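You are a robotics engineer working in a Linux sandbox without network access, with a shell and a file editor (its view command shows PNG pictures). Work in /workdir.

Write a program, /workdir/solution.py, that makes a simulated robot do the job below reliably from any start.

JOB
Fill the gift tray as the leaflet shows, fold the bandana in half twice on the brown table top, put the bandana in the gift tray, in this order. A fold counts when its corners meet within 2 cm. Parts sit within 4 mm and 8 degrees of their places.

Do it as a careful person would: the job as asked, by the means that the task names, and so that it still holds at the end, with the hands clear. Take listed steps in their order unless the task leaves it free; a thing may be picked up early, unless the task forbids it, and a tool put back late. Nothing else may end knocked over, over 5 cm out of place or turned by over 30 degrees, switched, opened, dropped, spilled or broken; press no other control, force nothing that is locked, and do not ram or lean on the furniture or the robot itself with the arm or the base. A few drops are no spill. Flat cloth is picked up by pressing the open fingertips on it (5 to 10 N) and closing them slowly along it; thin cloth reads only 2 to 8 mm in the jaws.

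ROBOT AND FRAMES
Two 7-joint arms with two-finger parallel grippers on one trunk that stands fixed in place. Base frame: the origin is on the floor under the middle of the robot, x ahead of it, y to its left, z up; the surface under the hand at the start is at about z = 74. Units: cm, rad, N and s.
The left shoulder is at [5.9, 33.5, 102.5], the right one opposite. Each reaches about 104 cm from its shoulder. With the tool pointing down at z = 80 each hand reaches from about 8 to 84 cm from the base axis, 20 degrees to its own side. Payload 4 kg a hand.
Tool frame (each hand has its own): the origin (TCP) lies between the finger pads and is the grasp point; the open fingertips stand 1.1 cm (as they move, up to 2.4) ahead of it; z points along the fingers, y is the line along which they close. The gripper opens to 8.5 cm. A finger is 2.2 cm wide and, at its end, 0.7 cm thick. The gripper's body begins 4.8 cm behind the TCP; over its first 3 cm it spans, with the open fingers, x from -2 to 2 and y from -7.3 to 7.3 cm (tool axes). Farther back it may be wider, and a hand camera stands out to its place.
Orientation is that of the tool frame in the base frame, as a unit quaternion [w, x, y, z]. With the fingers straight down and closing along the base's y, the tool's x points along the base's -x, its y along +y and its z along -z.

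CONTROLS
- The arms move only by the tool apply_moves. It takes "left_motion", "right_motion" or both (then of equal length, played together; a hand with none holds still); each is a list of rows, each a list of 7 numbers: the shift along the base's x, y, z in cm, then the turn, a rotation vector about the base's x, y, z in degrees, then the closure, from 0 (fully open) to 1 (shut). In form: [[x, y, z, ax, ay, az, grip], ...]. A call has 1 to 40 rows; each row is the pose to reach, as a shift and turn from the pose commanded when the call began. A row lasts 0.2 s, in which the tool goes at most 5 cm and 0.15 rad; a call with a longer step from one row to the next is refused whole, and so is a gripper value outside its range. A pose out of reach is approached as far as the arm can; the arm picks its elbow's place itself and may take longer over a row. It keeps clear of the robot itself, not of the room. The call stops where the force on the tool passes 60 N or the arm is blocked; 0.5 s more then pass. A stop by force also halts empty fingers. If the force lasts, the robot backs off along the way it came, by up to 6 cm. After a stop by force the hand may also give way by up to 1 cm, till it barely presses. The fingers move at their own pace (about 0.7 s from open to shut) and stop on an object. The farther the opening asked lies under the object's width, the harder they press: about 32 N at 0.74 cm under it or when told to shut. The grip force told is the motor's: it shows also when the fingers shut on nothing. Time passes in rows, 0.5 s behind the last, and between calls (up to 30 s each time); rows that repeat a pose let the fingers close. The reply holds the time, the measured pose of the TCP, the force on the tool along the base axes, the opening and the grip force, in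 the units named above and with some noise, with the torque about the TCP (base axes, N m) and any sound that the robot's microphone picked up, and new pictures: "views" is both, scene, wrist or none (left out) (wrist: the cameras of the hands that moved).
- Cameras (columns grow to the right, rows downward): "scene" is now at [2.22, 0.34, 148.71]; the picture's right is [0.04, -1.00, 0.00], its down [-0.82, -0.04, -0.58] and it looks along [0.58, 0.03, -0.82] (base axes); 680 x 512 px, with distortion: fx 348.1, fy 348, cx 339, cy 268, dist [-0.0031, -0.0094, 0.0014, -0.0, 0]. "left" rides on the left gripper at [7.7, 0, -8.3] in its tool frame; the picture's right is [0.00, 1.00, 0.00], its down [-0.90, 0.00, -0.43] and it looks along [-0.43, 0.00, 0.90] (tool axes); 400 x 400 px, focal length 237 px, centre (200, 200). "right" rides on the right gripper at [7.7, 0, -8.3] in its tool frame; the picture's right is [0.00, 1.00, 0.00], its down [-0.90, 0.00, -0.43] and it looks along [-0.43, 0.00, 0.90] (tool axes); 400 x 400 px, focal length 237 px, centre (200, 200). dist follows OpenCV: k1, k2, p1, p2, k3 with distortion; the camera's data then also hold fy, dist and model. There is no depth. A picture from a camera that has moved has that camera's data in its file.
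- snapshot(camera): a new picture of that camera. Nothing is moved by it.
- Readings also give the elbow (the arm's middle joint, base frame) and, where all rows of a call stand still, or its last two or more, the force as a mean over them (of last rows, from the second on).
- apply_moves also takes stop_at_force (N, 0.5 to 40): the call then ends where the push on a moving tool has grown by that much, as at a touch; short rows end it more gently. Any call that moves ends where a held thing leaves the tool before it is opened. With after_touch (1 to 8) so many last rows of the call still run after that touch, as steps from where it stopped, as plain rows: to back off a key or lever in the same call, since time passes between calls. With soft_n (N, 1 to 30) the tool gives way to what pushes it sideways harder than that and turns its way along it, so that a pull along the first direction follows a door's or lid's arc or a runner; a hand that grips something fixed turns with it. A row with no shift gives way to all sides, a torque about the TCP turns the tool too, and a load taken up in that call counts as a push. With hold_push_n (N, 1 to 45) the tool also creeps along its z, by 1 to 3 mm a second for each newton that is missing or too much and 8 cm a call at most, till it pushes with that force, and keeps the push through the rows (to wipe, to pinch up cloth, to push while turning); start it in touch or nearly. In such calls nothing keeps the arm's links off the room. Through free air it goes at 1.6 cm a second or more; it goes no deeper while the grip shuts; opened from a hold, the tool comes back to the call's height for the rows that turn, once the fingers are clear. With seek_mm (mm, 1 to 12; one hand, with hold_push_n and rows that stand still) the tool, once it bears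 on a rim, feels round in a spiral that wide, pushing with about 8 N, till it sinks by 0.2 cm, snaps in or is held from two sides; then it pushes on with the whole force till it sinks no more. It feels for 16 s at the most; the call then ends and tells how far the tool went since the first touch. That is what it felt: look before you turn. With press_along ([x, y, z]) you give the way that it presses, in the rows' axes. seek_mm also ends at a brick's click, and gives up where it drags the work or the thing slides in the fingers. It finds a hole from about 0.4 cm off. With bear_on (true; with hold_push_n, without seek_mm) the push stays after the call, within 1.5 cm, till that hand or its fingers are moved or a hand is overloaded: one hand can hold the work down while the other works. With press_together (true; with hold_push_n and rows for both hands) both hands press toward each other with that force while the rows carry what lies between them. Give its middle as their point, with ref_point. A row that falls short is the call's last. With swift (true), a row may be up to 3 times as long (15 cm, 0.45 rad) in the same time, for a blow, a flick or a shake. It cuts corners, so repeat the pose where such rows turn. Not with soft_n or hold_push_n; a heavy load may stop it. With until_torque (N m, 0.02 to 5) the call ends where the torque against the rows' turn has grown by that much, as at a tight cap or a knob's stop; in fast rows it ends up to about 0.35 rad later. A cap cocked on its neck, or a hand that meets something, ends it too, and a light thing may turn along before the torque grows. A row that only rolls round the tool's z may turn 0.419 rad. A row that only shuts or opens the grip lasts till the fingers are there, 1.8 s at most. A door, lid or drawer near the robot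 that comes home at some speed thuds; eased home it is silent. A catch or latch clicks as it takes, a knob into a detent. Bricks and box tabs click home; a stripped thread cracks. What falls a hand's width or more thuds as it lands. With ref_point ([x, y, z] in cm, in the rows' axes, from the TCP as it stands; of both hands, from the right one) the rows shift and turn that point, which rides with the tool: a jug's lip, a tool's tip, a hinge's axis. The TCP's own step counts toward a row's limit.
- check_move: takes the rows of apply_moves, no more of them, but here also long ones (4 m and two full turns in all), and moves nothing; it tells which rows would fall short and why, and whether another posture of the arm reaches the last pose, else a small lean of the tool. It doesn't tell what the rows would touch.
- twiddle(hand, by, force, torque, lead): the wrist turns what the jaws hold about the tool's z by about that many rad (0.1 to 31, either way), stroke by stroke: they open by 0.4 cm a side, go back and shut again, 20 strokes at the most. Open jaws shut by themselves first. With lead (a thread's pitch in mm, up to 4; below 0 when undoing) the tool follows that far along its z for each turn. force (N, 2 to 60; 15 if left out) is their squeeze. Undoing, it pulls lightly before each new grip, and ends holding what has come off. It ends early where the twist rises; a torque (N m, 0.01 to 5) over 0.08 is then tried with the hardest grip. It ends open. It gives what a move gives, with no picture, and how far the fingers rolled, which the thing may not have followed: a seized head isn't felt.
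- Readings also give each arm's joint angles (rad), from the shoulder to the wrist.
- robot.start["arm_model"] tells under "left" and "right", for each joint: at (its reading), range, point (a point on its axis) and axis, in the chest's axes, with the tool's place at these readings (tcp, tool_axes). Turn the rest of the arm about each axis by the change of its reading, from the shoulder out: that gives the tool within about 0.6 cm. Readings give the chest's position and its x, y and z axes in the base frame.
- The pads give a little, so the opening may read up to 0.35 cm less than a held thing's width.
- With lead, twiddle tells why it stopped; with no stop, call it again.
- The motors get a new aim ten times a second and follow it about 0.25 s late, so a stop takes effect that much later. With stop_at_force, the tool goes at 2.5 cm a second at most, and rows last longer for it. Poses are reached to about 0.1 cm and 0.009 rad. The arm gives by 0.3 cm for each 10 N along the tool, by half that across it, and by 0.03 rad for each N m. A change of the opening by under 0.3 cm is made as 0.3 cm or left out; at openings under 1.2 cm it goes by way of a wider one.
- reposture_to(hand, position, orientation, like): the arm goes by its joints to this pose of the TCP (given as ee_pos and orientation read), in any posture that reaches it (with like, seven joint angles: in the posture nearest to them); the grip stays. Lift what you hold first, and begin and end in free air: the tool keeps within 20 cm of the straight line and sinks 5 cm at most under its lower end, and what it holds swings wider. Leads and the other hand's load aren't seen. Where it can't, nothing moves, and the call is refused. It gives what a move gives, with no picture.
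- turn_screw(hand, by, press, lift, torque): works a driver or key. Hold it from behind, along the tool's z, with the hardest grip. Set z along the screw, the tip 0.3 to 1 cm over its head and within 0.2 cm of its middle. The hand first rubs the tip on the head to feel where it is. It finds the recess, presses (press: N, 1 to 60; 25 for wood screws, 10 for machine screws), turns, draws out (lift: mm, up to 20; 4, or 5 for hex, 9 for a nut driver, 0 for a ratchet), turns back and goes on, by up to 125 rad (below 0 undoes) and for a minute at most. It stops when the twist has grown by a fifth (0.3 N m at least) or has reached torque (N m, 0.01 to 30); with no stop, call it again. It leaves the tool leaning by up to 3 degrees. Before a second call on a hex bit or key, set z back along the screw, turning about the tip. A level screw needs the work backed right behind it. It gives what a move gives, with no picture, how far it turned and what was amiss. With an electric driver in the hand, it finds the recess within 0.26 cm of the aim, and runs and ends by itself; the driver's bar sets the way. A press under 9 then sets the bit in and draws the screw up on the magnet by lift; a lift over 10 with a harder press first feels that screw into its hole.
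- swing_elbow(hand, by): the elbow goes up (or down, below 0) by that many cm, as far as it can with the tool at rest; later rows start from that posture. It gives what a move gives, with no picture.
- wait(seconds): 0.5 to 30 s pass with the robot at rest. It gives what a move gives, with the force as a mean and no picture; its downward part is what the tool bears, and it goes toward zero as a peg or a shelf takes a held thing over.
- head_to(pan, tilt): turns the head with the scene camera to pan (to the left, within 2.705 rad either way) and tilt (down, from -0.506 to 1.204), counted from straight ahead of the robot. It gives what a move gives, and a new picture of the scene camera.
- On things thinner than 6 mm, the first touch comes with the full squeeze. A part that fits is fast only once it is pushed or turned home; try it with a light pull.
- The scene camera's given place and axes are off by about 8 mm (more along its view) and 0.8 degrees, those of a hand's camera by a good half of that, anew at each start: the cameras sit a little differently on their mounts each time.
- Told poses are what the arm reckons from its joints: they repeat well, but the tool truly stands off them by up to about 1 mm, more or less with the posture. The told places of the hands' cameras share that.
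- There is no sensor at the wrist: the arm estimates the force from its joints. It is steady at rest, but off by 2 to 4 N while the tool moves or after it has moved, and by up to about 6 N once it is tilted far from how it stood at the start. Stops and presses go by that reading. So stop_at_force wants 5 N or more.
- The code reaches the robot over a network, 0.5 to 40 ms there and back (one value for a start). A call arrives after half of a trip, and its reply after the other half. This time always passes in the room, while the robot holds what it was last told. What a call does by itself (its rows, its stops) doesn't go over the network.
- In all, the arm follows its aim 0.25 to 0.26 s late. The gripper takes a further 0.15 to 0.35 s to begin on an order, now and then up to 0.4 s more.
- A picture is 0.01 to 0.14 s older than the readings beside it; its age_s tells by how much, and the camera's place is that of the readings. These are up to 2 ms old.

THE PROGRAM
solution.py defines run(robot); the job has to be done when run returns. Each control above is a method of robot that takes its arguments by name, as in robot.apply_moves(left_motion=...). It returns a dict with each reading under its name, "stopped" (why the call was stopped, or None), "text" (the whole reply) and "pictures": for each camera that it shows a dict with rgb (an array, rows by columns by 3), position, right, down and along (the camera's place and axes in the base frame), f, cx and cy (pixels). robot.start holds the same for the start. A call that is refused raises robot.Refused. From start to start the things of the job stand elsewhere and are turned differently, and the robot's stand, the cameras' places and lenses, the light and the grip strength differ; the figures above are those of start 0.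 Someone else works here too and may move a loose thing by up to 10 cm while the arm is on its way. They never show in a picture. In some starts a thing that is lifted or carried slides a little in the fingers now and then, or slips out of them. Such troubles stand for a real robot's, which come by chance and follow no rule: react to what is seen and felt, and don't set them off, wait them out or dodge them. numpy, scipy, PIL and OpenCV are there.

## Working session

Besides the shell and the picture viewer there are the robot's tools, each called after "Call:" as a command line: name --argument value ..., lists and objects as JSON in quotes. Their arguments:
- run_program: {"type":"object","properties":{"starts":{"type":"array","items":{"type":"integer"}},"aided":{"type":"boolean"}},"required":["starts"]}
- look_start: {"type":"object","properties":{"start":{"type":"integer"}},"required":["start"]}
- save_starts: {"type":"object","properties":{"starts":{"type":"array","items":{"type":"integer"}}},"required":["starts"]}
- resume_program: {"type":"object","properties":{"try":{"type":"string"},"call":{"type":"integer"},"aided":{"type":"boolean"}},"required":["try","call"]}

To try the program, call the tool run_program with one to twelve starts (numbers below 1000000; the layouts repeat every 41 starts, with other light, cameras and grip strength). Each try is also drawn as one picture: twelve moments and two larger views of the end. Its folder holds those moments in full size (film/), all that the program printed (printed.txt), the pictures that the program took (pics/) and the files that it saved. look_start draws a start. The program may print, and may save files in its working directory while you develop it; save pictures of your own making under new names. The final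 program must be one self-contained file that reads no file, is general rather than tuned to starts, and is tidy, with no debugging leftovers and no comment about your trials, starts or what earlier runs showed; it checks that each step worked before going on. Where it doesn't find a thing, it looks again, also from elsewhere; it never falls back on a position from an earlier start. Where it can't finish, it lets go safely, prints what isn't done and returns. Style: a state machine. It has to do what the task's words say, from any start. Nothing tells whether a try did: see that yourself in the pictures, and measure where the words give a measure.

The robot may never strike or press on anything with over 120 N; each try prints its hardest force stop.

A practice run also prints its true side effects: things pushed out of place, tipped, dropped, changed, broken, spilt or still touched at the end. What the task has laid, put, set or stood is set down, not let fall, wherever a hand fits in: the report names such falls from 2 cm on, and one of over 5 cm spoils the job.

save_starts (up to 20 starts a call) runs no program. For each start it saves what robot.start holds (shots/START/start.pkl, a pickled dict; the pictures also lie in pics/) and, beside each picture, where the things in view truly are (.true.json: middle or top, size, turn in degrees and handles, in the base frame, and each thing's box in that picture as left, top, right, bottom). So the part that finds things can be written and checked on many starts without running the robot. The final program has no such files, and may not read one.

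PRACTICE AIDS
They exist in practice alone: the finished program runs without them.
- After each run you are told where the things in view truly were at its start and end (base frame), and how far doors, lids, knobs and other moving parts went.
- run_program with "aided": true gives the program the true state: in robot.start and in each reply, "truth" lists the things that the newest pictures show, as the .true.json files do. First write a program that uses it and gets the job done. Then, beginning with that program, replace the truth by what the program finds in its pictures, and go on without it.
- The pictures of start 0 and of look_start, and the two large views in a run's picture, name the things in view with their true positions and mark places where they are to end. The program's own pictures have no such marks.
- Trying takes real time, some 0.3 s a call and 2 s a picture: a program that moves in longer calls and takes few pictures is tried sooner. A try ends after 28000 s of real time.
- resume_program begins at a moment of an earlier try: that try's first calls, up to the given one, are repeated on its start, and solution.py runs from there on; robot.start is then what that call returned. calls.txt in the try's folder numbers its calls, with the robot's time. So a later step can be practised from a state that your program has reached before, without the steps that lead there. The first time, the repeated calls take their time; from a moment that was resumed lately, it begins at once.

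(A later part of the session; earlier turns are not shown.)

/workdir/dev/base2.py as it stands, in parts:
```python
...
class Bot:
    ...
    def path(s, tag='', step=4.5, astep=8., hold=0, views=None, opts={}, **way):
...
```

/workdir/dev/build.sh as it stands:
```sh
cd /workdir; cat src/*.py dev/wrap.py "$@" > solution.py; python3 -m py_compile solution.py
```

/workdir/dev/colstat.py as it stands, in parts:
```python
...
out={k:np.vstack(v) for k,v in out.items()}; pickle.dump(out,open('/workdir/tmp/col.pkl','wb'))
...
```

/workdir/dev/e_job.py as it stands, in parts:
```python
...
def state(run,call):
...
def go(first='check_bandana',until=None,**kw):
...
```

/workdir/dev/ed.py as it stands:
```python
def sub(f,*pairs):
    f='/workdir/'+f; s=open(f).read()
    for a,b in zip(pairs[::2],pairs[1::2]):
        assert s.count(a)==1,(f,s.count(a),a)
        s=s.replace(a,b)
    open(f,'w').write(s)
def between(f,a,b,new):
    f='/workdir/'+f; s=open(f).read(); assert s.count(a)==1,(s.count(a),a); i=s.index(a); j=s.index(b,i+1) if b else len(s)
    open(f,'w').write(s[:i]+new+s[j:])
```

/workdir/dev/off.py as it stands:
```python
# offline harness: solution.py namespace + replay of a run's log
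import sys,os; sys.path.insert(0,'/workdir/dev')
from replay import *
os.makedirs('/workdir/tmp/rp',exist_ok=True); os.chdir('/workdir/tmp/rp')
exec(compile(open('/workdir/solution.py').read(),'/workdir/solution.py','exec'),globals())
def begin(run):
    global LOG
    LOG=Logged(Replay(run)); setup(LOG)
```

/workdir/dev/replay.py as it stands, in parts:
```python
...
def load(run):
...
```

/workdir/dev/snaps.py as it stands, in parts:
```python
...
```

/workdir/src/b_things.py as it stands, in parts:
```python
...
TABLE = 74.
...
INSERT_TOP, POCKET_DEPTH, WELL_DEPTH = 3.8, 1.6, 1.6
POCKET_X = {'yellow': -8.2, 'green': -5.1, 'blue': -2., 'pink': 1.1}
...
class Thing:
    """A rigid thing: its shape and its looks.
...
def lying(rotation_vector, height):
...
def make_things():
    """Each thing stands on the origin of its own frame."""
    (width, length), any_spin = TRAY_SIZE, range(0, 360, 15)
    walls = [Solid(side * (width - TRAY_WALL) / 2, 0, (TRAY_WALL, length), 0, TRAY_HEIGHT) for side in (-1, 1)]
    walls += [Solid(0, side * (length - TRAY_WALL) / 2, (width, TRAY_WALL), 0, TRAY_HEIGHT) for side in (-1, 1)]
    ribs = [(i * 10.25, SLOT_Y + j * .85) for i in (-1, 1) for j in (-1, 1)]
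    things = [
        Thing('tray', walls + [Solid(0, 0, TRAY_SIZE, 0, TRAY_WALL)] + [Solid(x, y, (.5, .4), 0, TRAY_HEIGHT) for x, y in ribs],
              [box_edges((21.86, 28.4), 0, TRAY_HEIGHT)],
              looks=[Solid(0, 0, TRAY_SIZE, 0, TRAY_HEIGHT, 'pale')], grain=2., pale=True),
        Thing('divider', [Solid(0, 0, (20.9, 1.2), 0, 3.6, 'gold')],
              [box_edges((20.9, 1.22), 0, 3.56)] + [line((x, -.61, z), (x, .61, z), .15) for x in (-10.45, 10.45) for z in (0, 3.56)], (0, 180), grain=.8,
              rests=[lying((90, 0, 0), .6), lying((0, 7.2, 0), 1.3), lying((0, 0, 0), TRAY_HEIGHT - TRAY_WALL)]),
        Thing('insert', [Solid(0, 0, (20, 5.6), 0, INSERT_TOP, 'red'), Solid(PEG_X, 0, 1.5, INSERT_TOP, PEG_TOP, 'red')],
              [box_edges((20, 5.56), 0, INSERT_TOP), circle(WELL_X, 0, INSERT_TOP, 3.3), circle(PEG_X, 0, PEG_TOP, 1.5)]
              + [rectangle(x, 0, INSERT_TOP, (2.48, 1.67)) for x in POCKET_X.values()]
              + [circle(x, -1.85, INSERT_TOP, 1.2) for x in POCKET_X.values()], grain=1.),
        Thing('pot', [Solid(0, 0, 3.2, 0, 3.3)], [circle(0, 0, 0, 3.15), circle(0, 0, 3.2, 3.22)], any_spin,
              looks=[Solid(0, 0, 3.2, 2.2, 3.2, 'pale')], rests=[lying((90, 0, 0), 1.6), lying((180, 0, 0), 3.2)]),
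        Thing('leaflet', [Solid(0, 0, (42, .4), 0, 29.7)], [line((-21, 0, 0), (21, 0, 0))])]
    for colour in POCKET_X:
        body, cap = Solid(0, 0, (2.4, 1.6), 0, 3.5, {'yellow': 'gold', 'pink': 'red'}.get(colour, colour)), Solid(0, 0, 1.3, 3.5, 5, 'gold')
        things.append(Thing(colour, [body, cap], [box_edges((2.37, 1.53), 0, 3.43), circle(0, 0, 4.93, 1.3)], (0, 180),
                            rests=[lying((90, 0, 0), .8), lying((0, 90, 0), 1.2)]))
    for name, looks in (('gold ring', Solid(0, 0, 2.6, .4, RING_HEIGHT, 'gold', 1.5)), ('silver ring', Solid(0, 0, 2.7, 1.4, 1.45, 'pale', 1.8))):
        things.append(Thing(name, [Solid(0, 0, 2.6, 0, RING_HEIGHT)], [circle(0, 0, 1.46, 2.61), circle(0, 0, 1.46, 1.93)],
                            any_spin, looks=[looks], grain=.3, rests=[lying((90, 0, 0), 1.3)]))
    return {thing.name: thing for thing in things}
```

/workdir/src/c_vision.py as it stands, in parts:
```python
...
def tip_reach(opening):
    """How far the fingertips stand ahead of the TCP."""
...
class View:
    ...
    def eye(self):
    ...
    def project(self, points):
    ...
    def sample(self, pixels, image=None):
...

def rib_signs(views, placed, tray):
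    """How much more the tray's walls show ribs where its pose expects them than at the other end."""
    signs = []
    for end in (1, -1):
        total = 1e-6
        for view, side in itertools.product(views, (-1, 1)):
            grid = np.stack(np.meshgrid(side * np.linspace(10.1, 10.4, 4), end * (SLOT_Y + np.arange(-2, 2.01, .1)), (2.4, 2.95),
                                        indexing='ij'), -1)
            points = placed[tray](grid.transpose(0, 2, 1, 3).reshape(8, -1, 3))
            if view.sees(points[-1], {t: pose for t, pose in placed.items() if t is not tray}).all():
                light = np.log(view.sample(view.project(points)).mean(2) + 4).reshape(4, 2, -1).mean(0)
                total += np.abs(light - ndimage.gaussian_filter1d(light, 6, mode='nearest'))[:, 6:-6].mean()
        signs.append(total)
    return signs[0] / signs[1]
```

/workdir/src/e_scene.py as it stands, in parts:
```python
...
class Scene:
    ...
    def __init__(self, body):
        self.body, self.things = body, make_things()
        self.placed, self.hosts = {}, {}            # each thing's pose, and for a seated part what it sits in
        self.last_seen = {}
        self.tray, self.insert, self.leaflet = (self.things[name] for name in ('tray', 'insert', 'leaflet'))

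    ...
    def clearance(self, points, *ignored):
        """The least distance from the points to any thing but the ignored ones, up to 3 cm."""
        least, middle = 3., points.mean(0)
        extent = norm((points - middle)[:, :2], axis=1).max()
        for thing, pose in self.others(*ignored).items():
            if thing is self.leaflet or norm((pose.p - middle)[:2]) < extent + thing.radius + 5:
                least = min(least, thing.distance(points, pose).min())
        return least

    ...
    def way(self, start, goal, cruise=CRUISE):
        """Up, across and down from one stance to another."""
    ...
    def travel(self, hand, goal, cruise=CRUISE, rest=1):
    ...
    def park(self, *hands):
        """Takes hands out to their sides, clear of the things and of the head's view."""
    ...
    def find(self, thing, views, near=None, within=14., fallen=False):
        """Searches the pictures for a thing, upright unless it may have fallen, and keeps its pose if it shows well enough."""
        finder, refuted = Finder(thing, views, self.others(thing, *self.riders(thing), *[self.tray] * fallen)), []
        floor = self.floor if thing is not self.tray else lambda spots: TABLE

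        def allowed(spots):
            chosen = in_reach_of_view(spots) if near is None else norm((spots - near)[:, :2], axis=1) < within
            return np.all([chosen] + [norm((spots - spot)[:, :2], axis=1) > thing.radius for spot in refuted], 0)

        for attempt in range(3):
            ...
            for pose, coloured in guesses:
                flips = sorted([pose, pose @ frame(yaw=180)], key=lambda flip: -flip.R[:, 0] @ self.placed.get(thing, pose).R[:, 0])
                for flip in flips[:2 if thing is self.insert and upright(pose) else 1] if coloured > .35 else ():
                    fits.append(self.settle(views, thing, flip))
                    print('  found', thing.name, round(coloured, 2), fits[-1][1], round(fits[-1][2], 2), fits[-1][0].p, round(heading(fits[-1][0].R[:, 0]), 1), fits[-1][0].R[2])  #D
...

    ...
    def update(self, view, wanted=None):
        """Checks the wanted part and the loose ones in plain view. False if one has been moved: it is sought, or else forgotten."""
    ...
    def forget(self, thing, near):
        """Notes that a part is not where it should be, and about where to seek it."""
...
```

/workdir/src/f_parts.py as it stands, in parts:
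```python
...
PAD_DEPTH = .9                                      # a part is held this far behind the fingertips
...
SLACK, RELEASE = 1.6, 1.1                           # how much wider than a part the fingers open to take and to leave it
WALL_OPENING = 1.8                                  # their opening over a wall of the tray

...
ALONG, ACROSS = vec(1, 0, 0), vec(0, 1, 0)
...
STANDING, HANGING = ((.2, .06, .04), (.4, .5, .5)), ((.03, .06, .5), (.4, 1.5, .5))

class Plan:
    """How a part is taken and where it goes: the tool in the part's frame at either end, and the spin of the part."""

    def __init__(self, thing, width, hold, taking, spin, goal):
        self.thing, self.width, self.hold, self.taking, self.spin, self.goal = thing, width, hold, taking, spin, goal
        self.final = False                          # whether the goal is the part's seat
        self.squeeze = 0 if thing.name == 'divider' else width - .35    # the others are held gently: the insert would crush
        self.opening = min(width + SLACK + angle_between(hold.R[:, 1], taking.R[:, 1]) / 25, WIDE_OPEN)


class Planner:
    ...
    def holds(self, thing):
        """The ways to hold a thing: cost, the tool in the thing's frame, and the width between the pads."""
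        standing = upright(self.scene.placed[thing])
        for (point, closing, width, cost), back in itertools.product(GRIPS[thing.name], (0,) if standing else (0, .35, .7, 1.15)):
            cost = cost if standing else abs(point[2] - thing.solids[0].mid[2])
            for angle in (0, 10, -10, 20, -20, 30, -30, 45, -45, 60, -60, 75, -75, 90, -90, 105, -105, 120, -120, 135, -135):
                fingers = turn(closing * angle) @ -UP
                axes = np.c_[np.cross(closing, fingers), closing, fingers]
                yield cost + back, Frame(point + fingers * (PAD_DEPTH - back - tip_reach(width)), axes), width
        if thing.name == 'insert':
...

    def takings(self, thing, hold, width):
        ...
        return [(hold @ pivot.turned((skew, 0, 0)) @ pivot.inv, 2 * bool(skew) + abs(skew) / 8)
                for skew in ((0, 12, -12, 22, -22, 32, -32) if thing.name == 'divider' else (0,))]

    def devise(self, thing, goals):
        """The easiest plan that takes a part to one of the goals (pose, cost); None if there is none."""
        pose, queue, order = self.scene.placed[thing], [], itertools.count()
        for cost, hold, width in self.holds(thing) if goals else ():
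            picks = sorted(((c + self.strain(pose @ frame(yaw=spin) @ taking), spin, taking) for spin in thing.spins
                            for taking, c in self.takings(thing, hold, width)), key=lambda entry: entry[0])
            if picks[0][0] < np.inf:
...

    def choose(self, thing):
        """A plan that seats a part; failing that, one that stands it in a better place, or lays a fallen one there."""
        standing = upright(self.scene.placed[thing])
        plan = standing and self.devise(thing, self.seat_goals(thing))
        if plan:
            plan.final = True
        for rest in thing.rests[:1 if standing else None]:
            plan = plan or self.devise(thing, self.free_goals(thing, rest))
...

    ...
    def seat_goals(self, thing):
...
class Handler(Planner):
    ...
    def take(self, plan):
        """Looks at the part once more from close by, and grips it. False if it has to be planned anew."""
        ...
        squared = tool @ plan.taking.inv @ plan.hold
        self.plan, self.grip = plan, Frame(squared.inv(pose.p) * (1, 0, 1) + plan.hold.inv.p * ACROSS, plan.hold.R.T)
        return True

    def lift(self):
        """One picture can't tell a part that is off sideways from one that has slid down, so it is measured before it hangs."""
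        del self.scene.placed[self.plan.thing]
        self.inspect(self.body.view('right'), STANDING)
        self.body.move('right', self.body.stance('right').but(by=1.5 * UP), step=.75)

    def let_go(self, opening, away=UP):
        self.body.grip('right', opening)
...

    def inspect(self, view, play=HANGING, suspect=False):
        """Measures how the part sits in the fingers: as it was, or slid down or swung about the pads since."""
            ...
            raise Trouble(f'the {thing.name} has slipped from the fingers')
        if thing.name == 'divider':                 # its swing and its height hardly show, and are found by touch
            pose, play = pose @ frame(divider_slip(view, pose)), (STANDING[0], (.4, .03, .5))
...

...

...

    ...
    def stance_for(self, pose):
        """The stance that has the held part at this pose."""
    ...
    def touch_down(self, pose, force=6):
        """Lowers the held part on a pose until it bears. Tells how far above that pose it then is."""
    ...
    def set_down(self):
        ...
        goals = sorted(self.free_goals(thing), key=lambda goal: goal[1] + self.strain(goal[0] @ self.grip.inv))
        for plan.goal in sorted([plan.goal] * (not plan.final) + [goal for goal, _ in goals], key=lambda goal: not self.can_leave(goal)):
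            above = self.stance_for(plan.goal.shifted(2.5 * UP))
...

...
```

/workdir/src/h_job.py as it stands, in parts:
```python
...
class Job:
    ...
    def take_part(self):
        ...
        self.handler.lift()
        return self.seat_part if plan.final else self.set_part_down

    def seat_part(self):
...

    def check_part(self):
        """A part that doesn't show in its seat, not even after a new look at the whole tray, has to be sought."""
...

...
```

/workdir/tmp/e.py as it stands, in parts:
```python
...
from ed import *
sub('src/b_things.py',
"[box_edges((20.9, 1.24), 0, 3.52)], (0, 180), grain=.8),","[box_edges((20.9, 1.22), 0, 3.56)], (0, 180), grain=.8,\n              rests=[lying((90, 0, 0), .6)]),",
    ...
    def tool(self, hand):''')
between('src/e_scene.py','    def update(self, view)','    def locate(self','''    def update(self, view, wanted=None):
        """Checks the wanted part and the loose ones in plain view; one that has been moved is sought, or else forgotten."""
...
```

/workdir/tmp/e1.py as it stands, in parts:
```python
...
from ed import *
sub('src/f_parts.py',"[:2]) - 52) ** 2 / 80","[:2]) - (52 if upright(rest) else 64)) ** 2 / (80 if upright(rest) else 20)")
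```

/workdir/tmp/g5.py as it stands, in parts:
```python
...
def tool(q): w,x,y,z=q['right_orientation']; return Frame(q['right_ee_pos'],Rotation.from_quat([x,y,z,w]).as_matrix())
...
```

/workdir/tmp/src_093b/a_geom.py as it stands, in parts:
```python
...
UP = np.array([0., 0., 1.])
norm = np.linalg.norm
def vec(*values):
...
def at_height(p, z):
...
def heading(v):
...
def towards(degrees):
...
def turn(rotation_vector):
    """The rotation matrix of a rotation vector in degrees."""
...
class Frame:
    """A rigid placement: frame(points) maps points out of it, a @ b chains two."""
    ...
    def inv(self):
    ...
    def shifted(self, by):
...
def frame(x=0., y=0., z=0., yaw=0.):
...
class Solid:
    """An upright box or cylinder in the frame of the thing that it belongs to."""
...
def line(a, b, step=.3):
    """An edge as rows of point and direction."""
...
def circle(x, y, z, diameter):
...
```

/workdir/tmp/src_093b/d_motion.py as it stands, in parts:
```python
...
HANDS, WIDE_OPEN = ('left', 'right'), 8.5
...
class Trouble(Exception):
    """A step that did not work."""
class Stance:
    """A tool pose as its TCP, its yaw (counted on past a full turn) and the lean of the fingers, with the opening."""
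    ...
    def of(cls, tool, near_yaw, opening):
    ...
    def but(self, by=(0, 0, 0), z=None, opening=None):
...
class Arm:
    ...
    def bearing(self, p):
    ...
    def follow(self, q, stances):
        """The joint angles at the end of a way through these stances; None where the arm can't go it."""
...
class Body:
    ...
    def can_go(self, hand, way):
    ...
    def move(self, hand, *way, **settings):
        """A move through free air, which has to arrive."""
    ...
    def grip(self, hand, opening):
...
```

```bash
cd /workdir && python3 - <<'E'
import sys; sys.path.insert(0,'dev')
from ed import *
sub('src/b_things.py',
"""              + [circle(x, -1.85, INSERT_TOP, 1.2) for x in POCKET_X.values()], grain=1.),""",
"""              + [circle(x, -1.85, INSERT_TOP, 1.2) for x in POCKET_X.values()], grain=1.,
              rests=[lying((90, 0, 0), 2.8), lying((-90, 0, 0), 2.8), lying((0, 171.7, 0), 5.2)]),""",
"""        Thing('leaflet', [Solid(0, 0, (42, .4), 0, 29.7)], [line((-21, 0, 0), (21, 0, 0))])]""",
"""        Thing('leaflet', [Solid(0, 0, (42, .4), 0, 29.7)], [line((-21, 0, 0), (21, 0, 0))]),
        Thing('left hand', [Solid(0, 0, (4, 12), -5, 2.5), Solid(0, 0, (8, 14.6), -30, -5), Solid(7.7, 0, (4, 4), -11, -7.5)],
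              [line((0, 0, -30), (0, 0, 0))])]""")
sub('src/c_vision.py',
"""def rib_signs(views, placed, tray):""",
'''def lid_shows(view, pose):
    """Whether the dark band under the pot's lid is at the end of it where this pose has the lid."""
    facing, heights = heading(pose.inv(view.eye.p)), np.arange(.3, 2.91, .1)
    points = pose([[1.6 * towards(facing + aside) + z * UP for z in heights] for aside in range(-30, 31, 10)])
    blue = view.sample(view.project(points))[..., 2].mean(0)
    return heights[np.argmax(ndimage.grey_closing(blue, 9) - blue)] > 1.6


def rib_signs(views, placed, tray):''')
sub('src/e_scene.py',
"""                flips = sorted([pose, pose @ frame(yaw=180)], key=lambda flip: -flip.R[:, 0] @ self.placed.get(thing, pose).R[:, 0])
                for flip in flips[:2 if thing is self.insert and upright(pose) else 1] if coloured > .35 else ():
""",
"""                middle = Frame(pose(thing.solids[0].mid))
                flips = [pose, middle @ frame(yaw=180) @ middle.inv @ pose] if thing.radius > 10 else [pose]
                flips.sort(key=lambda flip: -flip.R[:, 0] @ self.placed.get(thing, pose).R[:, 0])
                for flip in flips[:2 if thing is self.insert else 1] if coloured > .35 else ():
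""",
"""            if thing is self.leaflet or norm((pose.p - middle)[:2]) < extent + thing.radius + 5:""",
"""            if thing.name in ('leaflet', 'left hand') or norm((pose.p - middle)[:2]) < extent + thing.radius + 5:""",
"""        self.tray, self.insert, self.leaflet = (self.things[name] for name in ('tray', 'insert', 'leaflet'))""",
"""        self.tray, self.insert, self.leaflet, self.left_hand = (self.things[name] for name in ('tray', 'insert', 'leaflet', 'left hand'))""")
sub('src/f_parts.py',
"""WALL_OPENING = 1.8 ""","""HANDOVER = vec(50, 0, 92)                           # where the hands meet to turn a long part over
WALL_OPENING = 1.8 """,
"""class Plan:
""",
'''def upper_face(pose):
    """The outward direction, in a long part's own frame, of the face that is uppermost."""
    return max((ACROSS, -ACROSS, UP, -UP), key=lambda face: pose.R[2] @ face)


def face_hold(thing, face, x, side, angle=0, depth=PAD_DEPTH):
    """The tool in a long part's frame when the fingers straddle one of its faces, and the width between them."""
    box, closing = thing.solids[0], side * np.cross(ALONG, face)
    fingers, width = turn(closing * angle) @ -face, 2 * np.abs(closing) @ box.half
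    point = box.mid + face * box.half + x * ALONG
    return Frame(point + fingers * (depth - tip_reach(width)), np.c_[np.cross(closing, fingers), closing, fingers]), width


class Plan:
''',
"""        self.final = False                          # whether the goal is the part's seat
""","""        self.purpose = 'set down'                   # or 'seat', or 'turn over'
""",
"""        standing = upright(self.scene.placed[thing])
        for (point""","""        standing = upright(self.scene.placed[thing])
        if thing.radius > 10 and not standing:
            face = upper_face(self.scene.placed[thing])
            for x, side, angle, depth in itertools.product((0, 3.5, -3.5), (1, -1), (0, 15, -15, 30, -30), (1.6, .95, .6)):
                yield (abs(x) / 2 - 2 * depth, *face_hold(thing, face, x, side, angle, depth))
            return
        for (point""",
"""                for skew in ((0, 12, -12, 22, -22, 32, -32) if thing.name == 'divider' else (0,))]""",
"""                for skew in ((0, 12, -12, 22, -22, 32, -32) if width < 1.3 else (0,))]""",
"""        pose, queue, order = self.scene.placed[thing], [], itertools.count()
""","""        pose, queue, order = self.scene.placed[thing], [], itertools.count()
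        spins = thing.spins if upright(pose) or thing.radius < 10 else (0,)
""",
"""spin, taking) for spin in thing.spins
""","""spin, taking) for spin in spins
""",
"""        \"\"\"A plan that seats a part; failing that, one that stands it in a better place, or lays a fallen one there.\"\"\"
        standing = upright(self.scene.placed[thing])
        plan = standing and self.devise(thing, self.seat_goals(thing))
        if plan:
            plan.final = True
""",
"""        \"\"\"A plan that seats a part or turns a long one over; failing that, one that stands it in a better place, or lays it there.\"\"\"
        pose = self.scene.placed[thing]
        standing = upright(pose)
        plan = self.devise(thing, self.seat_goals(thing) if standing else [(pose, 0)] * (thing.radius > 10))
        if plan:
            plan.purpose = 'seat' if standing else 'turn over'
""".replace("[(pose, 0)] * (thing.radius > 10)","[(pose, 0)] if thing.radius > 10 else []"),
"""[plan.goal] * (not plan.final)""","""[plan.goal] * (plan.purpose == 'set down')""",
"""        self.plan, self.grip = plan, Frame(squared.inv(pose.p) * (1, 0, 1) + plan.hold.inv.p * ACROSS, plan.hold.R.T)
        return True
""",
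"""        self.plan, self.grip = plan, Frame(squared.inv(pose.p) * (1, 0, 1) + plan.hold.inv.p * ACROSS, plan.hold.R.T)
        view = body.view('right')
        self.inspect(view, STANDING)                # later, a picture could not tell a part off sideways from one slid down
        if thing.name == 'pot' and not lid_shows(view, view.tool @ self.grip):
            print('! pot reversed')  #D
            scene.placed[thing] = pose @ thing.rests[2]
            self.let_go(plan.opening, -take.tool.R[:, 2])
            return False
        return True
""",
"""        \"\"\"One picture can't tell a part that is off sideways from one that has slid down, so it is measured before it hangs.\"\"\"
        del self.scene.placed[self.plan.thing]
        self.inspect(self.body.view('right'), STANDING)
""",
"""        self.withdraw_left()
        del self.scene.placed[self.plan.thing]
""",
"""    def let_go(self, opening, away=UP):""",
'''    def turn_over(self):
        """Rolls the held part by a quarter turn and gives it to the left hand, from which it can be gripped anew from above."""
        body, scene, thing = self.body, self.scene, self.plan.thing
        body.move('right', body.stance('right').but(z=max(body.tool('right').p[2], HANDOVER[2])), rest=1)
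        self.inspect(body.view('right'))
        face, now = upper_face(body.tool('right') @ self.grip), body.stance('right')
        rising = UP if face @ ACROSS else -self.plan.hold.R[:, 1]
        axes = np.array([np.cross(rising, face), -face, rising])
        goal = Frame(HANDOVER - axes @ thing.solids[0].mid, axes)
        giving = self.arm.stance(goal @ self.grip.inv, self.plan.squeeze)
        holds = [face_hold(thing, -face, -7.3 * axes[0, 0], side, depth=1.2)[0] for side in (1, -1)]
        taking = body.arms['left'].stance(max((goal @ hold for hold in holds), key=lambda tool: tool.R[0, 0]), self.plan.opening)
        body.move('right', *scene.way(now, giving), rest=1)
        scene.travel('left', taking.but(by=-6 * taking.tool.R[:, 2]))
        body.move('left', taking, step=.8, rest=1)
        body.grip('left', self.plan.squeeze)
        if not body.holds('left') or abs(body.width('left') - self.plan.width + .1) > .35:
            raise Trouble(f'the left hand has missed the {thing.name}')
        scene.placed.update({thing: goal, scene.left_hand: body.tool('left')})
        self.let_go(self.plan.opening, -giving.tool.R[:, 2])
        print('! handed over', thing.name, body.width('left'), body.reading['left_force'])  #D

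    def withdraw_left(self):
        """The left hand leaves a part that it has been holding up."""
        if self.scene.placed.pop(self.scene.left_hand, None):
            self.body.grip('left', min(self.body.width('left') + SLACK, WIDE_OPEN))
            stance = self.body.stance('left')
            self.body.move('left', stance.but(by=-12 * stance.tool.R[:, 2]), step=2)
            self.scene.park('left')

    def let_go(self, opening, away=UP):''',
"""        if thing.name == 'divider':                 # its swing""","""        if self.plan.width < 1.3:                   # the upright divider: its swing""")
sub('src/f_parts.py',"# the upright divider: its swing and its height hardly show, and are found by touch","# the divider's swing and height hardly show, and are found by touch")
sub('src/h_job.py',
"""        return self.seat_part if plan.final else self.set_part_down
""","""        return {'seat': self.seat_part, 'set down': self.set_part_down, 'turn over': self.turn_part_over}[plan.purpose]
""",
"""    def check_part(self):""","""    def turn_part_over(self):
        self.handler.turn_over()
        return self.take_part

    def check_part(self):""")
E
cat >> dev/e_job.py <<'E'
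def lay_flat(name,times=1):
    """test only: an upright long part is rolled through the left hand and set down lying"""
    global upright
    H=J.handler; t=scene.things[name]; first=scene.placed[t]; keep=upright; upright=lambda pose:False
    for k in range(times):
        plan=H.devise(t,[(scene.placed[t],0)]); assert H.take(plan); H.lift(); H.turn_over()
    upright=keep; pose=scene.placed[t]; plan=H.devise(t,[(pose,0)]); assert H.take(plan); H.lift()
    mid=t.solids[0].mid; best=None
    for yaw in (heading(first.R[:,0]),heading(first.R[:,0])+180):
        R=frame(yaw=yaw-heading(pose.R[:,0])).R@pose.R; g=Frame(at_height(first.p,0)-R@mid,R); g=g.shifted((TABLE-g(t.points)[:,2].min())*UP); plan.goal=g
        above=H.stance_for(g.shifted(2.5*UP))
        if body.can_go('right',scene.way(body.stance('right'),above)): break
    scene.travel('right',above); H.touch_down(plan.goal); H.let_go(plan.width+SLACK); scene.forget(t,first.p); scene.park('right'); print('! laid flat',name,plan.goal.p,plan.goal.R[2])
E
sh dev/build.sh dev/e_job.py; python3 - <<'E'
import pickle
for r in ('112_start13','112_start12'):
    S=pickle.load(open(f'/workdir/runs/{r}/states.pkl','rb')); print([(k,v['name'][:6],len(v['hosts'])) for k,v in S.items()][:8]); k=min(S); print({n:p[0].round(0).tolist() for n,p in S[k]['placed'].items()})
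E
```

```text
[(14, 'find_p', 0), (21, 'seat_p', 0), (34, 'check_', 1), (36, 'next_p', 1), (43, 'seat_p', 1), (51, 'check_', 2), (52, 'next_p', 2), (58, 'seat_p', 2)]
{'insert': [56.0, -7.0, 74.0], 'divider': [67.0, -4.0, 74.0], 'tray': [53.0, -39.0, 74.0], 'leaflet': [74.0, -30.0, 74.0], 'green': [44.0, -16.0, 74.0], 'blue': [48.0, -4.0, 74.0], 'pink': [44.0, -3.0, 74.0], 'yellow': [74.0, -0.0, 74.0], 'pot': [40.0, -9.0, 74.0], 'gold ring': [46.0, 8.0, 74.0], 'silver ring': [69.0, 10.0, 74.0]}
[(14, 'find_p', 0), (20, 'seat_p', 0), (34, 'check_', 1), (36, 'next_p', 1), (42, 'seat_p', 1), (50, 'check_', 2), (51, 'next_p', 2), (57, 'seat_p', 2)]
{'insert': [63.0, -6.0, 74.0], 'divider': [67.0, 8.0, 74.0], 'tray': [58.0, -39.0, 74.0], 'leaflet': [81.0, -28.0, 74.0], 'green': [43.0, -14.0, 74.0], 'blue': [57.0, -6.0, 74.0], 'pink': [48.0, -16.0, 74.0], 'yellow': [52.0, 2.0, 74.0], 'pot': [37.0, -21.0, 74.0], 'gold ring': [73.0, -0.0, 74.0], 'silver ring': [51.0, -9.0, 74.0]}
```

```bash
cd /workdir && cat > tmp/k5.py <<'E'
import sys,time; sys.path.insert(0,'/workdir/tmp')
from t6 import *
import off
off.begin('112_start13'); off.state('112_start13',14); sc,H,body=off.scene,off.J.handler,off.body
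L=load('112_start13'); q=[r for n,k,r in L if n=='reposture_to'][-1]
for hand,sg in (('right',1),('left',-1)):
    arm=body.arms[hand]; p=vec(26,-68*sg,100); park=Stance(p,arm.bearing(p)+180); q0=[r for n,k,r in L if n=='reposture_to' and k['hand']==hand][0][hand+'_joint angles']
    for X in (42,50,58):
      for yaw in (180,0,360):
        s=Stance((X-(7.3 if hand=='left' else 0),0,92),yaw,(0,90*sg)); out=[]
        for via in ([Stance((60,-10,92),y) for y in (60,200,340)] if hand=='right' else [park]):
            r=arm.follow(q0,[park,via,s.but(by=-6*s.tool.R[:,2]),s]); out.append(None if r is None else r.round(1))
        print(hand,X,yaw,*out)
E
python3 tmp/k5.py
```

```text
right 42 180 None [-0.3  1.2 -0.5  2.1 -1.5  1.1  1.6] [-0.4  1.2 -0.6  2.1 -1.5  1.1  1.6]
right 42 0 [ 0.2  1.1  0.1  2.1 -1.7  1.7 -1.6] [ 0.   1.1 -0.   2.1 -1.6  1.6 -1.6] [-0.   1.1 -0.1  2.1 -1.6  1.5 -1.6]
right 42 360 None None None
right 50 180 [-0.6  1.5 -1.1  1.8  2.2 -0.6 -2.1] [-0.3  1.2 -0.5  1.8 -1.4  1.1  1.3] [-0.3  1.2 -0.5  1.8 -1.4  1.1  1.3]
right 50 0 [ 0.1  1.1  0.1  1.8 -1.7  1.7 -1.8] [ 0.   1.1 -0.   1.8 -1.6  1.5 -1.8] [-0.   1.1 -0.1  1.8 -1.6  1.5 -1.8]
right 50 360 None None None
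right 58 180 [-0.5  2.  -1.9  1.5  0.8  0.8 -0.4] [-0.3  1.2 -0.5  1.5 -1.3  1.2  1.1] [-0.2  1.2 -0.5  1.5 -1.3  1.2  1.1]
right 58 0 [ 0.1  1.1  0.1  1.6 -1.7  1.6 -2. ] [ 0.   1.1 -0.   1.5 -1.6  1.5 -2. ] [ 0.   1.1 -0.1  1.5 -1.6  1.5 -2. ]
right 58 360 None None None
left 42 180 [-0.1  1.1 -0.2  2.3 -1.6  1.4  1.8]
left 42 0 None
left 42 360 [ 0.3  1.1  0.3  2.3 -1.7  1.9 -1.3]
left 50 180 [-0.1  1.1 -0.1  2.1 -1.6  1.4  1.6]
left 50 0 None
left 50 360 [ 0.3  1.1  0.3  2.1 -1.7  1.9 -1.6]
left 58 180 [-0.   1.1 -0.1  1.8 -1.6  1.5  1.3]
left 58 0 None
left 58 360 [ 0.3  1.1  0.3  1.8 -1.8  1.8 -1.9]
```

```bash
cd /workdir && python3 - <<'E'
import sys; sys.path.insert(0,'dev')
from ed import *
sub('src/f_parts.py',
"giving = self.arm.stance(goal @ self.grip.inv, self.plan.squeeze)","giving = Stance.of(goal @ self.grip.inv, 90, self.plan.squeeze)",
"body.move('right', *scene.way(now, giving), rest=1)","body.move('right', *scene.way(now, Stance(giving.p, max(giving.yaw, 80), opening=giving.opening)), giving, rest=1)")
E
sh dev/build.sh dev/e_job.py
cat > tmp/queue.txt <<'E'
state('112_start13',14); lay_flat('divider'); J.check_part=lambda:None; go('find_parts')
E
```

```text
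(no output)
```

Call:
resume_program --try "112_start13" --call 14 --aided true

```text
start 13: the program ran to its end; ended at 187 s after 74 calls; force stops 0; side effects: none; picture: runs/114_start13/film.png
truly, at the start (base frame, cm): gift tray middle [52.8, -39.3, 75.5], turned 172.0 degrees; divider bar middle [66.8, -4.4, 75.8], turned 88.0 degrees; velvet insert middle [56.2, -6.6, 77.3], turned -103.0 degrees; yellow miniature middle [74.1, -0.2, 76.5], turned -115.0 degrees; green miniature middle [44.3, -15.6, 76.5], turned 98.0 degrees; blue miniature middle [48.0, -4.0, 76.5], turned 85.0 degrees; pink miniature middle [44.5, -3.1, 76.5], turned 104.0 degrees; hand cream pot middle [40.3, -9.4, 75.6], turned 91.0 degrees; gold scarf ring middle [45.8, 7.8, 74.7], turned -34.0 degrees; silver scarf ring middle [69.3, 10.1, 74.7], turned -92.0 degrees; bandana middle [58.0, 31.6, 74.2], its own corners [[39.5, 45.1, 74.2], [43.9, 13.6, 74.1], [76.3, 17.2, 74.3], [72.2, 50.0, 74.1]], 94% lying open; brown table top top [70.5, 2.0, 74.0], turned -90.0 degrees; gift tray top [53.3, -35.6, 74.4], turned 172.0 degrees; leaflet middle [85.4, -32.7, 87.3], turned -101.0 degrees
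truly, at the end (base frame, cm): gift tray middle [53.2, -39.5, 75.5], turned 172.0 degrees; divider bar middle [52.3, -46.3, 76.2], turned 172.0 degrees; velvet insert middle [56.2, -6.6, 77.3], turned -103.0 degrees; yellow miniature middle [74.1, -0.2, 76.5], turned -115.0 degrees; green miniature middle [44.3, -15.6, 76.5], turned 98.0 degrees; blue miniature middle [48.0, -4.0, 76.5], turned 85.0 degrees; pink miniature middle [44.5, -3.1, 76.5], turned 104.0 degrees; hand cream pot middle [40.3, -9.4, 75.6], turned 91.0 degrees; gold scarf ring middle [45.8, 7.8, 74.7], turned -34.0 degrees; silver scarf ring middle [69.3, 10.1, 74.7], turned -92.0 degrees; bandana middle [58.0, 31.6, 74.2], its own corners [[39.5, 45.1, 74.2], [43.9, 13.6, 74.1], [76.3, 17.2, 74.3], [72.2, 50.0, 74.1]], 94% lying open; brown table top top [70.5, 2.0, 74.0], turned -90.0 degrees; gift tray top [53.7, -35.8, 74.4], turned 172.0 degrees; leaflet middle [85.4, -32.7, 87.3], turned -101.0 degrees
ok
! END insert 1.61 -43.86 -0.40 yellow -2.06 16.00 -2.60 green 16.55 -9.57 -2.60 blue 1.31 -8.57 -2.60 pink -1.88 -12.19 -2.60 pot 1.55 -14.86 -2.60 gold ring -20.08 -13.37 -4.20 silver ring -27.61 9.01 -5.70 | cloth 46.2 at 5.1 -67.2 top 76.0 real 222
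```

```bash
cd /workdir && cut -c1-170 runs/114_start13/calls.log | grep -vE '^ +(File|raise|self|return|\^)' | head -120; python3 dev/snaps.py 114_start13 4 0.7
```

```text
! job state('112_start13',14); lay_flat('divider'); J.check_part=lambda:None; go('find_parts')
  plan divider -2.2 [0.   0.   4.46] lean [0. 0.] [0. 0.] yaw 268 268
1 apply t33.6 r4  r[9] [66.78 -4.36 85.42] F[0.6, 2.6, -1.8] w2.84 g0.1 q[0.  1.4 1.1] 
2 snaps t0.0 r4 camera=right 
  confirm divider 115 1.0 [-0.06 -0.03 -0.01]
  confirm yellow 76 0.97 [-0.    0.02  0.  ]
3 apply t35.2 r6  r[1] [66.84 -4.43 82.65] F[-0.4, 2.9, -0.5] w2.84 g0.0 q[-0.   1.3  1.1] 
4 apply t38.5 r10 stop_at_force=7 r[10] [66.71 -4.39 78.25] F[0.5, 0.9, -0.3] w2.84 g0.1 q[-0.   1.2  1.1] 
5 apply t40.2 r12  r[1] [66.64 -4.42 78.24] F[0.3, 0.7, 0.6] w1.19 g35.9 q[-0.   1.2  1.1] 
  take [-0.03  0.01 -0.19] width 1.19 35.9
6 snaps t0.0 r12 camera=right 
  held 21 1.0 [-0.   -0.06  0.01] [-0.16 -0.   -0.06]
7 apply t41.2 r14  r[2] [66.72 -4.36 79.71] F[-0.3, 0.0, -1.8] w1.19 g35.9 q[-0.   1.2  1.1] 
8 apply t42.5 r16  r[4] [66.68 -4.38 92.05] F[-0.6, 1.0, -1.2] w1.19 g34.9 q[-0.   1.5  1.1] 
9 snaps t0.0 r17 camera=right 
  held 15 0.82 [ 0.   -0.02  0.  ] [-0.06 -0.    0.25]
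10 apply t48.8 r27  r[28] [50.06 -2.52 91.89] F[1.6, -0.1, -1.4] w1.19 g35.6 q[-0.4  1.3  1.3] 
11 apply t52.9 r33  l[18] [42.7   9.08 92.03] F[0.4, 1.7, -1.0] w2.77 g0.1 q[-0.1  1.5  1.5] 
12 apply t55.2 r36  l[9] [42.68  3.02 92.  ] F[0.9, 2.7, -2.4] w2.77 g0.0 q[-0.1  1.5  1.6] 
13 apply t56.5 r38  l[1] [42.68  3.03 91.95] F[0.9, 3.1, -2.6] w1.19 g35.3 q[-0.1  1.5  1.6] 
14 apply t57.8 r40  r[1] [50.04 -2.52 91.84] F[1.5, 0.9, -0.5] w2.81 g0.0 q[-0.4  1.3  1.3] 
15 apply t59.5 r42  r[6] [49.98 -9.49 91.87] F[1.7, 1.3, -0.5] w2.81 g0.0 q[-0.3  1.4  1.3] 
! handed over divider 1.19 [1.0, 2.8, -1.4]
  plan divider -3.0 [ 0.   -1.32  1.8 ] lean [0. 0.] [0. 0.] yaw 180 180
16 apply t63.5 r48  r[16] [ 49.96   0.04 100.38] F[0.2, 1.4, -0.4] w5.08 g0.1 q[ 0.2  1.4 -0.6] 
17 snaps t0.0 r49 camera=right 
  confirm divider 65 1.0 [-0.1   0.03 -0.  ]
18 apply t64.3 r50  r[1] [49.95  0.07 97.29] F[2.4, -0.4, 0.1] w5.08 g0.0 q[ 0.2  1.3 -0.6] 
19 apply t66.6 r53 stop_at_force=7 r[9] [49.93 -0.09 93.24] F[0.5, -0.1, 0.1] w5.08 g0.1 q[ 0.2  1.2 -0.5] 
20 apply t68.4 r56  r[1] [49.93 -0.09 93.27] F[0.5, 0.0, 0.2] w3.6 g35.9 q[ 0.2  1.2 -0.5] 
  take [ 0.03 -0.12 -0.08] width 3.6 35.9
21 snaps t0.0 r56 camera=right 
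  held 25 1.0 [ 0.   -0.1   0.01] [0.   0.01 0.06]
22 apply t69.8 r58  l[1] [42.68  3.03 91.99] F[0.5, 2.9, -1.8] w2.81 g0.0 q[-0.1  1.5  1.6] 
23 apply t71.5 r61  l[6] [42.67 15.06 91.94] F[1.0, 1.9, -2.3] w2.81 g0.1 q[0.  1.6 1.5] 
24 apply t72.2 r62  l[1] [42.64 15.02 93.97] F[1.8, 0.7, -2.8] w2.81 g0.1 q[0.  1.6 1.5] 
25 repos t76.3 r67 hand=left p[-0.41  0.34  0.88  1.71 -0.28  1.22  0.31] 
26 apply t77.2 r69  r[2] [49.91 -0.09 94.8 ] F[0.3, 1.6, -2.5] w3.6 g35.6 q[ 0.2  1.2 -0.5] 
27 apply t81.0 r74  r[16] [66.94 -4.31 78.3 ] F[-1.3, 1.1, -1.6] w3.6 g35.6 q[-0.1  1.2  1.1] 
28 apply t83.8 r77 stop_at_force=6 r[12] [66.9  -4.32 76.3 ] F[0.4, 0.1, 1.0] w3.6 g35.8 q[-0.1  1.2  1. ] stopped in row 11 (right hand): the force on the tool changed b
29 apply t84.9 r79  r[1] [66.9  -4.32 76.29] F[0.6, 0.3, 0.5] w5.25 g0.0 q[-0.1  1.2  1. ] 
30 apply t86.6 r81  r[6] [66.88 -4.26 83.32] F[1.8, 1.1, -1.0] w5.25 g0.0 q[-0.1  1.3  1.1] 
31 apply t87.9 r82  r[4] [66.87 -4.33 93.94] F[0.4, 1.4, -0.7] w5.25 g0.1 q[-0.1  1.6  1.1] 
32 repos t91.6 r86 hand=right [-0.42  0.33  0.86  1.72 -0.27  1.21  0.3 ] 
! laid flat divider [65.01 -4.31 74.61] [ 0. -1.  0.]
STATE find_parts None 0
33 apply t95.8 r91  r[18] [66.79 -4.43 90.93] F[1.0, 1.9, -0.7] w5.25 g0.1 q[ 0.5  1.5 -1.3] 
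34 snaps t0.0 r92 camera=right 
  found divider 0.96 35 0.45 [66.29 -3.68 74.  ] -91.8 [-0. -0.  1.]
  found divider 0.97 87 1.0 [65.1  -4.02 74.6 ] 88.1 [-0.  1. -0.]
  found divider 0.83 23 0.24 [66.53 -6.29 75.3 ] -93.6 [-0.13  0.    0.99]
  found divider 1.0 31 0.44 [66.94 -3.3  76.6 ] -91.8 [ 0. -0.  1.]
  confirm divider 86 0.99 [ 0. -0. -0.]
  confirm insert 246 1.0 [ 0.02  0.02 -0.01]
  confirm yellow 85 1.0 [ 0.05  0.06 -0.  ]
STATE fetch_tray None 0
STATE next_part None 0
STATE take_part divider 0
  plan divider -0.9 [0.   1.97 1.8 ] lean [-0. -0.] [-0. -0.] yaw 268 268
35 apply t102.2 r99  r[22] [66.91 -4.03 83.58] F[1.6, 0.5, -0.8] w5.25 g0.1 q[0.1 1.3 1.1] 
36 snaps t0.0 r101 camera=right 
  confirm divider 87 1.0 [-0.03 -0.12 -0.  ]
  confirm yellow 80 0.95 [ 0.01 -0.07  0.  ]
37 apply t103.1 r102  r[1] [67.02 -4.17 80.83] F[0.4, 1.8, 0.4] w5.25 g0.1 q[0.1 1.2 1.1] 
38 apply t105.6 r104 stop_at_force=7 r[10] [66.68 -4.2  76.33] F[1.0, 0.8, -0.4] w5.25 g0.0 q[0.1 1.2 1.1] 
39 apply t107.4 r106  r[1] [66.68 -4.19 76.37] F[0.4, 0.7, 0.0] w3.6 g36.1 q[0.1 1.2 1.1] 
  take [-0.18  0.   -0.24] width 3.6 36.1
40 snaps t0.0 r107 camera=right 
  held 31 1.0 [-0.   -0.02  0.  ] [ 0.01  0.12 -0.18]
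41 apply t108.4 r108  r[2] [66.71 -4.23 77.9 ] F[-0.9, 1.8, -2.2] w3.6 g35.4 q[0.1 1.2 1.1] 
STATE turn_part_over divider 0
42 apply t109.9 r111  r[5] [66.72 -4.3  92.02] F[1.6, 1.0, -1.3] w3.6 g35.8 q[0.1 1.5 1.1] 
43 snaps t0.0 r111 camera=right 
  held 31 1.0 [ 0.   -0.02  0.05] [-0.    0.26 -0.13]
44 apply t114.6 r118  r[20] [52.73 -2.17 91.97] F[-0.3, -0.5, -1.7] w3.6 g35.8 q[ 0.7  1.3 -1.4] 
45 apply t119.7 r125  r[23] [50.07 -1.79 92.04] F[1.8, 0.0, -1.4] w3.6 g35.8 q[ 0.2  1.8 -1.8] 
46 apply t123.8 r131  l[18] [42.69  7.74 92.  ] F[0.4, 1.6, -2.5] w5.21 g0.0 q[-0.   1.5  1.5] 
47 apply t126.2 r135  l[9] [42.64  1.64 92.01] F[0.3, 2.4, -2.5] w5.21 g0.1 q[-0.1  1.5  1.6] 
48 apply t128.0 r137  l[1] [42.71  1.68 92.03] F[1.3, 2.6, -2.4] w3.6 g35.9 q[-0.1  1.5  1.6] 
49 apply t129.1 r138  r[1] [50.05 -1.77 92.03] F[1.3, -0.7, -0.4] w5.21 g0.0 q[ 0.2  1.8 -1.8] 
50 apply t130.8 r141  r[6] [49.96 -8.8  92.02] F[2.2, 0.8, 0.4] w5.21 g0.0 q[ 0.2  1.7 -1.8] 
! handed over divider 3.6 [1.1, 1.8, -2.9]
STATE take_part divider 1
  plan divider 0.4 [-2.2   0.    3.46] lean [0. 0.] [-0. -0.] yaw 180 172
51 apply t136.8 r150  r[23] [51.93 -1.29 99.37] F[0.9, 0.5, -0.5] w3.2 g0.0 q[ 0.3  1.2 -0.7] 
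52 apply t138.3 r152  r[5] [ 52.2    0.05 100.69] F[0.0, 1.3, -1.5] w2.87 g0.0 q[ 0.3  1.4 -0.5] 
53 snaps t0.0 r153 camera=right 
  confirm divider 66 1.0 [ 0.01  0.14 -0.  ]
54 apply t139.1 r154  r[1] [52.19  0.1  97.72] F[0.5, 0.5, -1.0] w2.87 g0.0 q[ 0.3  1.4 -0.5] 
55 apply t141.6 r157 stop_at_force=7 r[10] [52.22  0.17 93.57] F[0.4, 1.4, 1.0] w2.87 g0.1 q[ 0.3  1.3 -0.5] 
56 apply t142.9 r159  r[1] [52.24  0.12 93.57] F[0.3, -1.2, 0.2] w1.19 g35.8 q[ 0.3  1.3 -0.5] 
  take [ 0.01  0.03 -0.09] width 1.19 35.8
57 snaps t0.0 r160 camera=right 
  held 30 1.0 [ 0.   -0.07  0.01] [-0.19 -0.   -0.27]
58 apply t144.1 r161  l[1] [42.72  1.69 92.03] F[1.2, 2.1, -2.3] w5.21 g0.0 q[-0.1  1.5  1.6] 
59 apply t145.9 r164  l[6] [42.71 13.75 92.07] F[0.9, 1.0, -2.7] w5.21 g0.0 q[0.  1.6 1.5] 
60 repos t150.1 r171 hand=left[-0.41  0.35  0.89  1.71 -0.29  1.22  0.33] 
61 apply t151.0 r172  r[2] [52.23  0.16 95.11] F[0.4, 0.4, -2.7] w1.19 g35.4 q[ 0.3  1.3 -0.5] 
STATE seat_part divider 0
62 apply t153.9 r177  r[12] [ 53.88 -46.49  90.3 ] F[1.0, 1.0, -1.4] w1.19 g35.9 q[0.4 1.  0.3] 
63 snaps t0.0 r178 camera=right 
  held 31 1.0 [-0.04 -0.02  0.01] [-0.06 -0.    0.14]
  host 51 1.0 [ 0.01  0.03 -0.05] [-0.03 -0.01 -0.21]
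64 apply t155.6 r180  r[5] [ 53.06 -53.45  84.4 ] F[0.3, 0.8, 0.2] w1.19 g35.7 q[0.4 0.9 0.5] 
65 apply t160.6 r187 stop_at_force=18 r[22] [ 53.08 -53.46  80.37] F[-0.1, 1.4, 2.7] w1.19 g35.6 q[0.3 0.8 0.5] stopped in row 22 (right hand): the force on the tool chan
  level 0.03 [-0.1, 1.4, 2.7]
66 apply t162.1 r189  r[5] [ 53.88 -46.44  90.37] F[0.3, 1.7, -1.0] w1.19 g35.8 q[0.4 1.  0.3] 
67 snaps t0.0 r190 camera=right 
  held 31 1.0 [ 0.01 -0.01  0.  ] [-0.01 -0.   -0.09]
  host 52 1.0 [-0.01 -0.   -0.02] [-0.01 -0.01  0.01]
68 apply t163.8 r193  r[5] [ 53.94 -46.48  82.85] F[-0.4, 1.1, -2.2] w1.19 g35.5 q[0.3 0.9 0.4] 
69 apply t165.5 r195 stop_at_force=6 r[6] [ 54.01 -46.51  81.11] F[-0.4, 1.0, -1.8] w1.19 g36.1 q[0.3 0.9 0.4] 
70 apply t174.0 r205 stop_at_force=14 r[40] [ 54.3  -46.52  80.14] F[1.0, 1.4, -0.9] w1.19 g36.0 q[0.3 0.9 0.4] 
71 apply t181.6 r215 stop_at_force=14 r[35] [ 54.31 -46.5   79.76] F[1.4, 0.9, 0.0] w1.19 g36.4 q[0.3 0.8 0.4] 
72 apply t184.3 r219 stop_at_force=6 r[10] [ 54.39 -46.56  77.77] F[-0.8, -0.1, 1.0] w1.19 g35.8 q[0.3 0.7 0.4] stopped in row 10 (right hand): the force on the tool chan
  seat divider -0.03 [-0.8, -0.1, 1.0]
73 apply t185.4 r221  r[1] [ 54.39 -46.56  77.77] F[-0.5, 0.0, 0.3] w2.28 g0.1 q[0.3 0.7 0.4] 
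74 apply t187.1 r223  r[6] [ 54.33 -46.58  84.74] F[2.1, 0.7, -1.5] w2.28 g0.1 q[0.3 0.9 0.4] 
STATE <lambda> divider 0
! END insert 1.61 -43.86 -0.40 yellow -2.06 16.00 -2.60 green 16.55 -9.57 -2.60 blue 1.31 -8.57 -2.60 pink -1.88 -12.19 -2.60 pot 1.55 -14.86 -2.60 gold ring -20.08 -13.3
```

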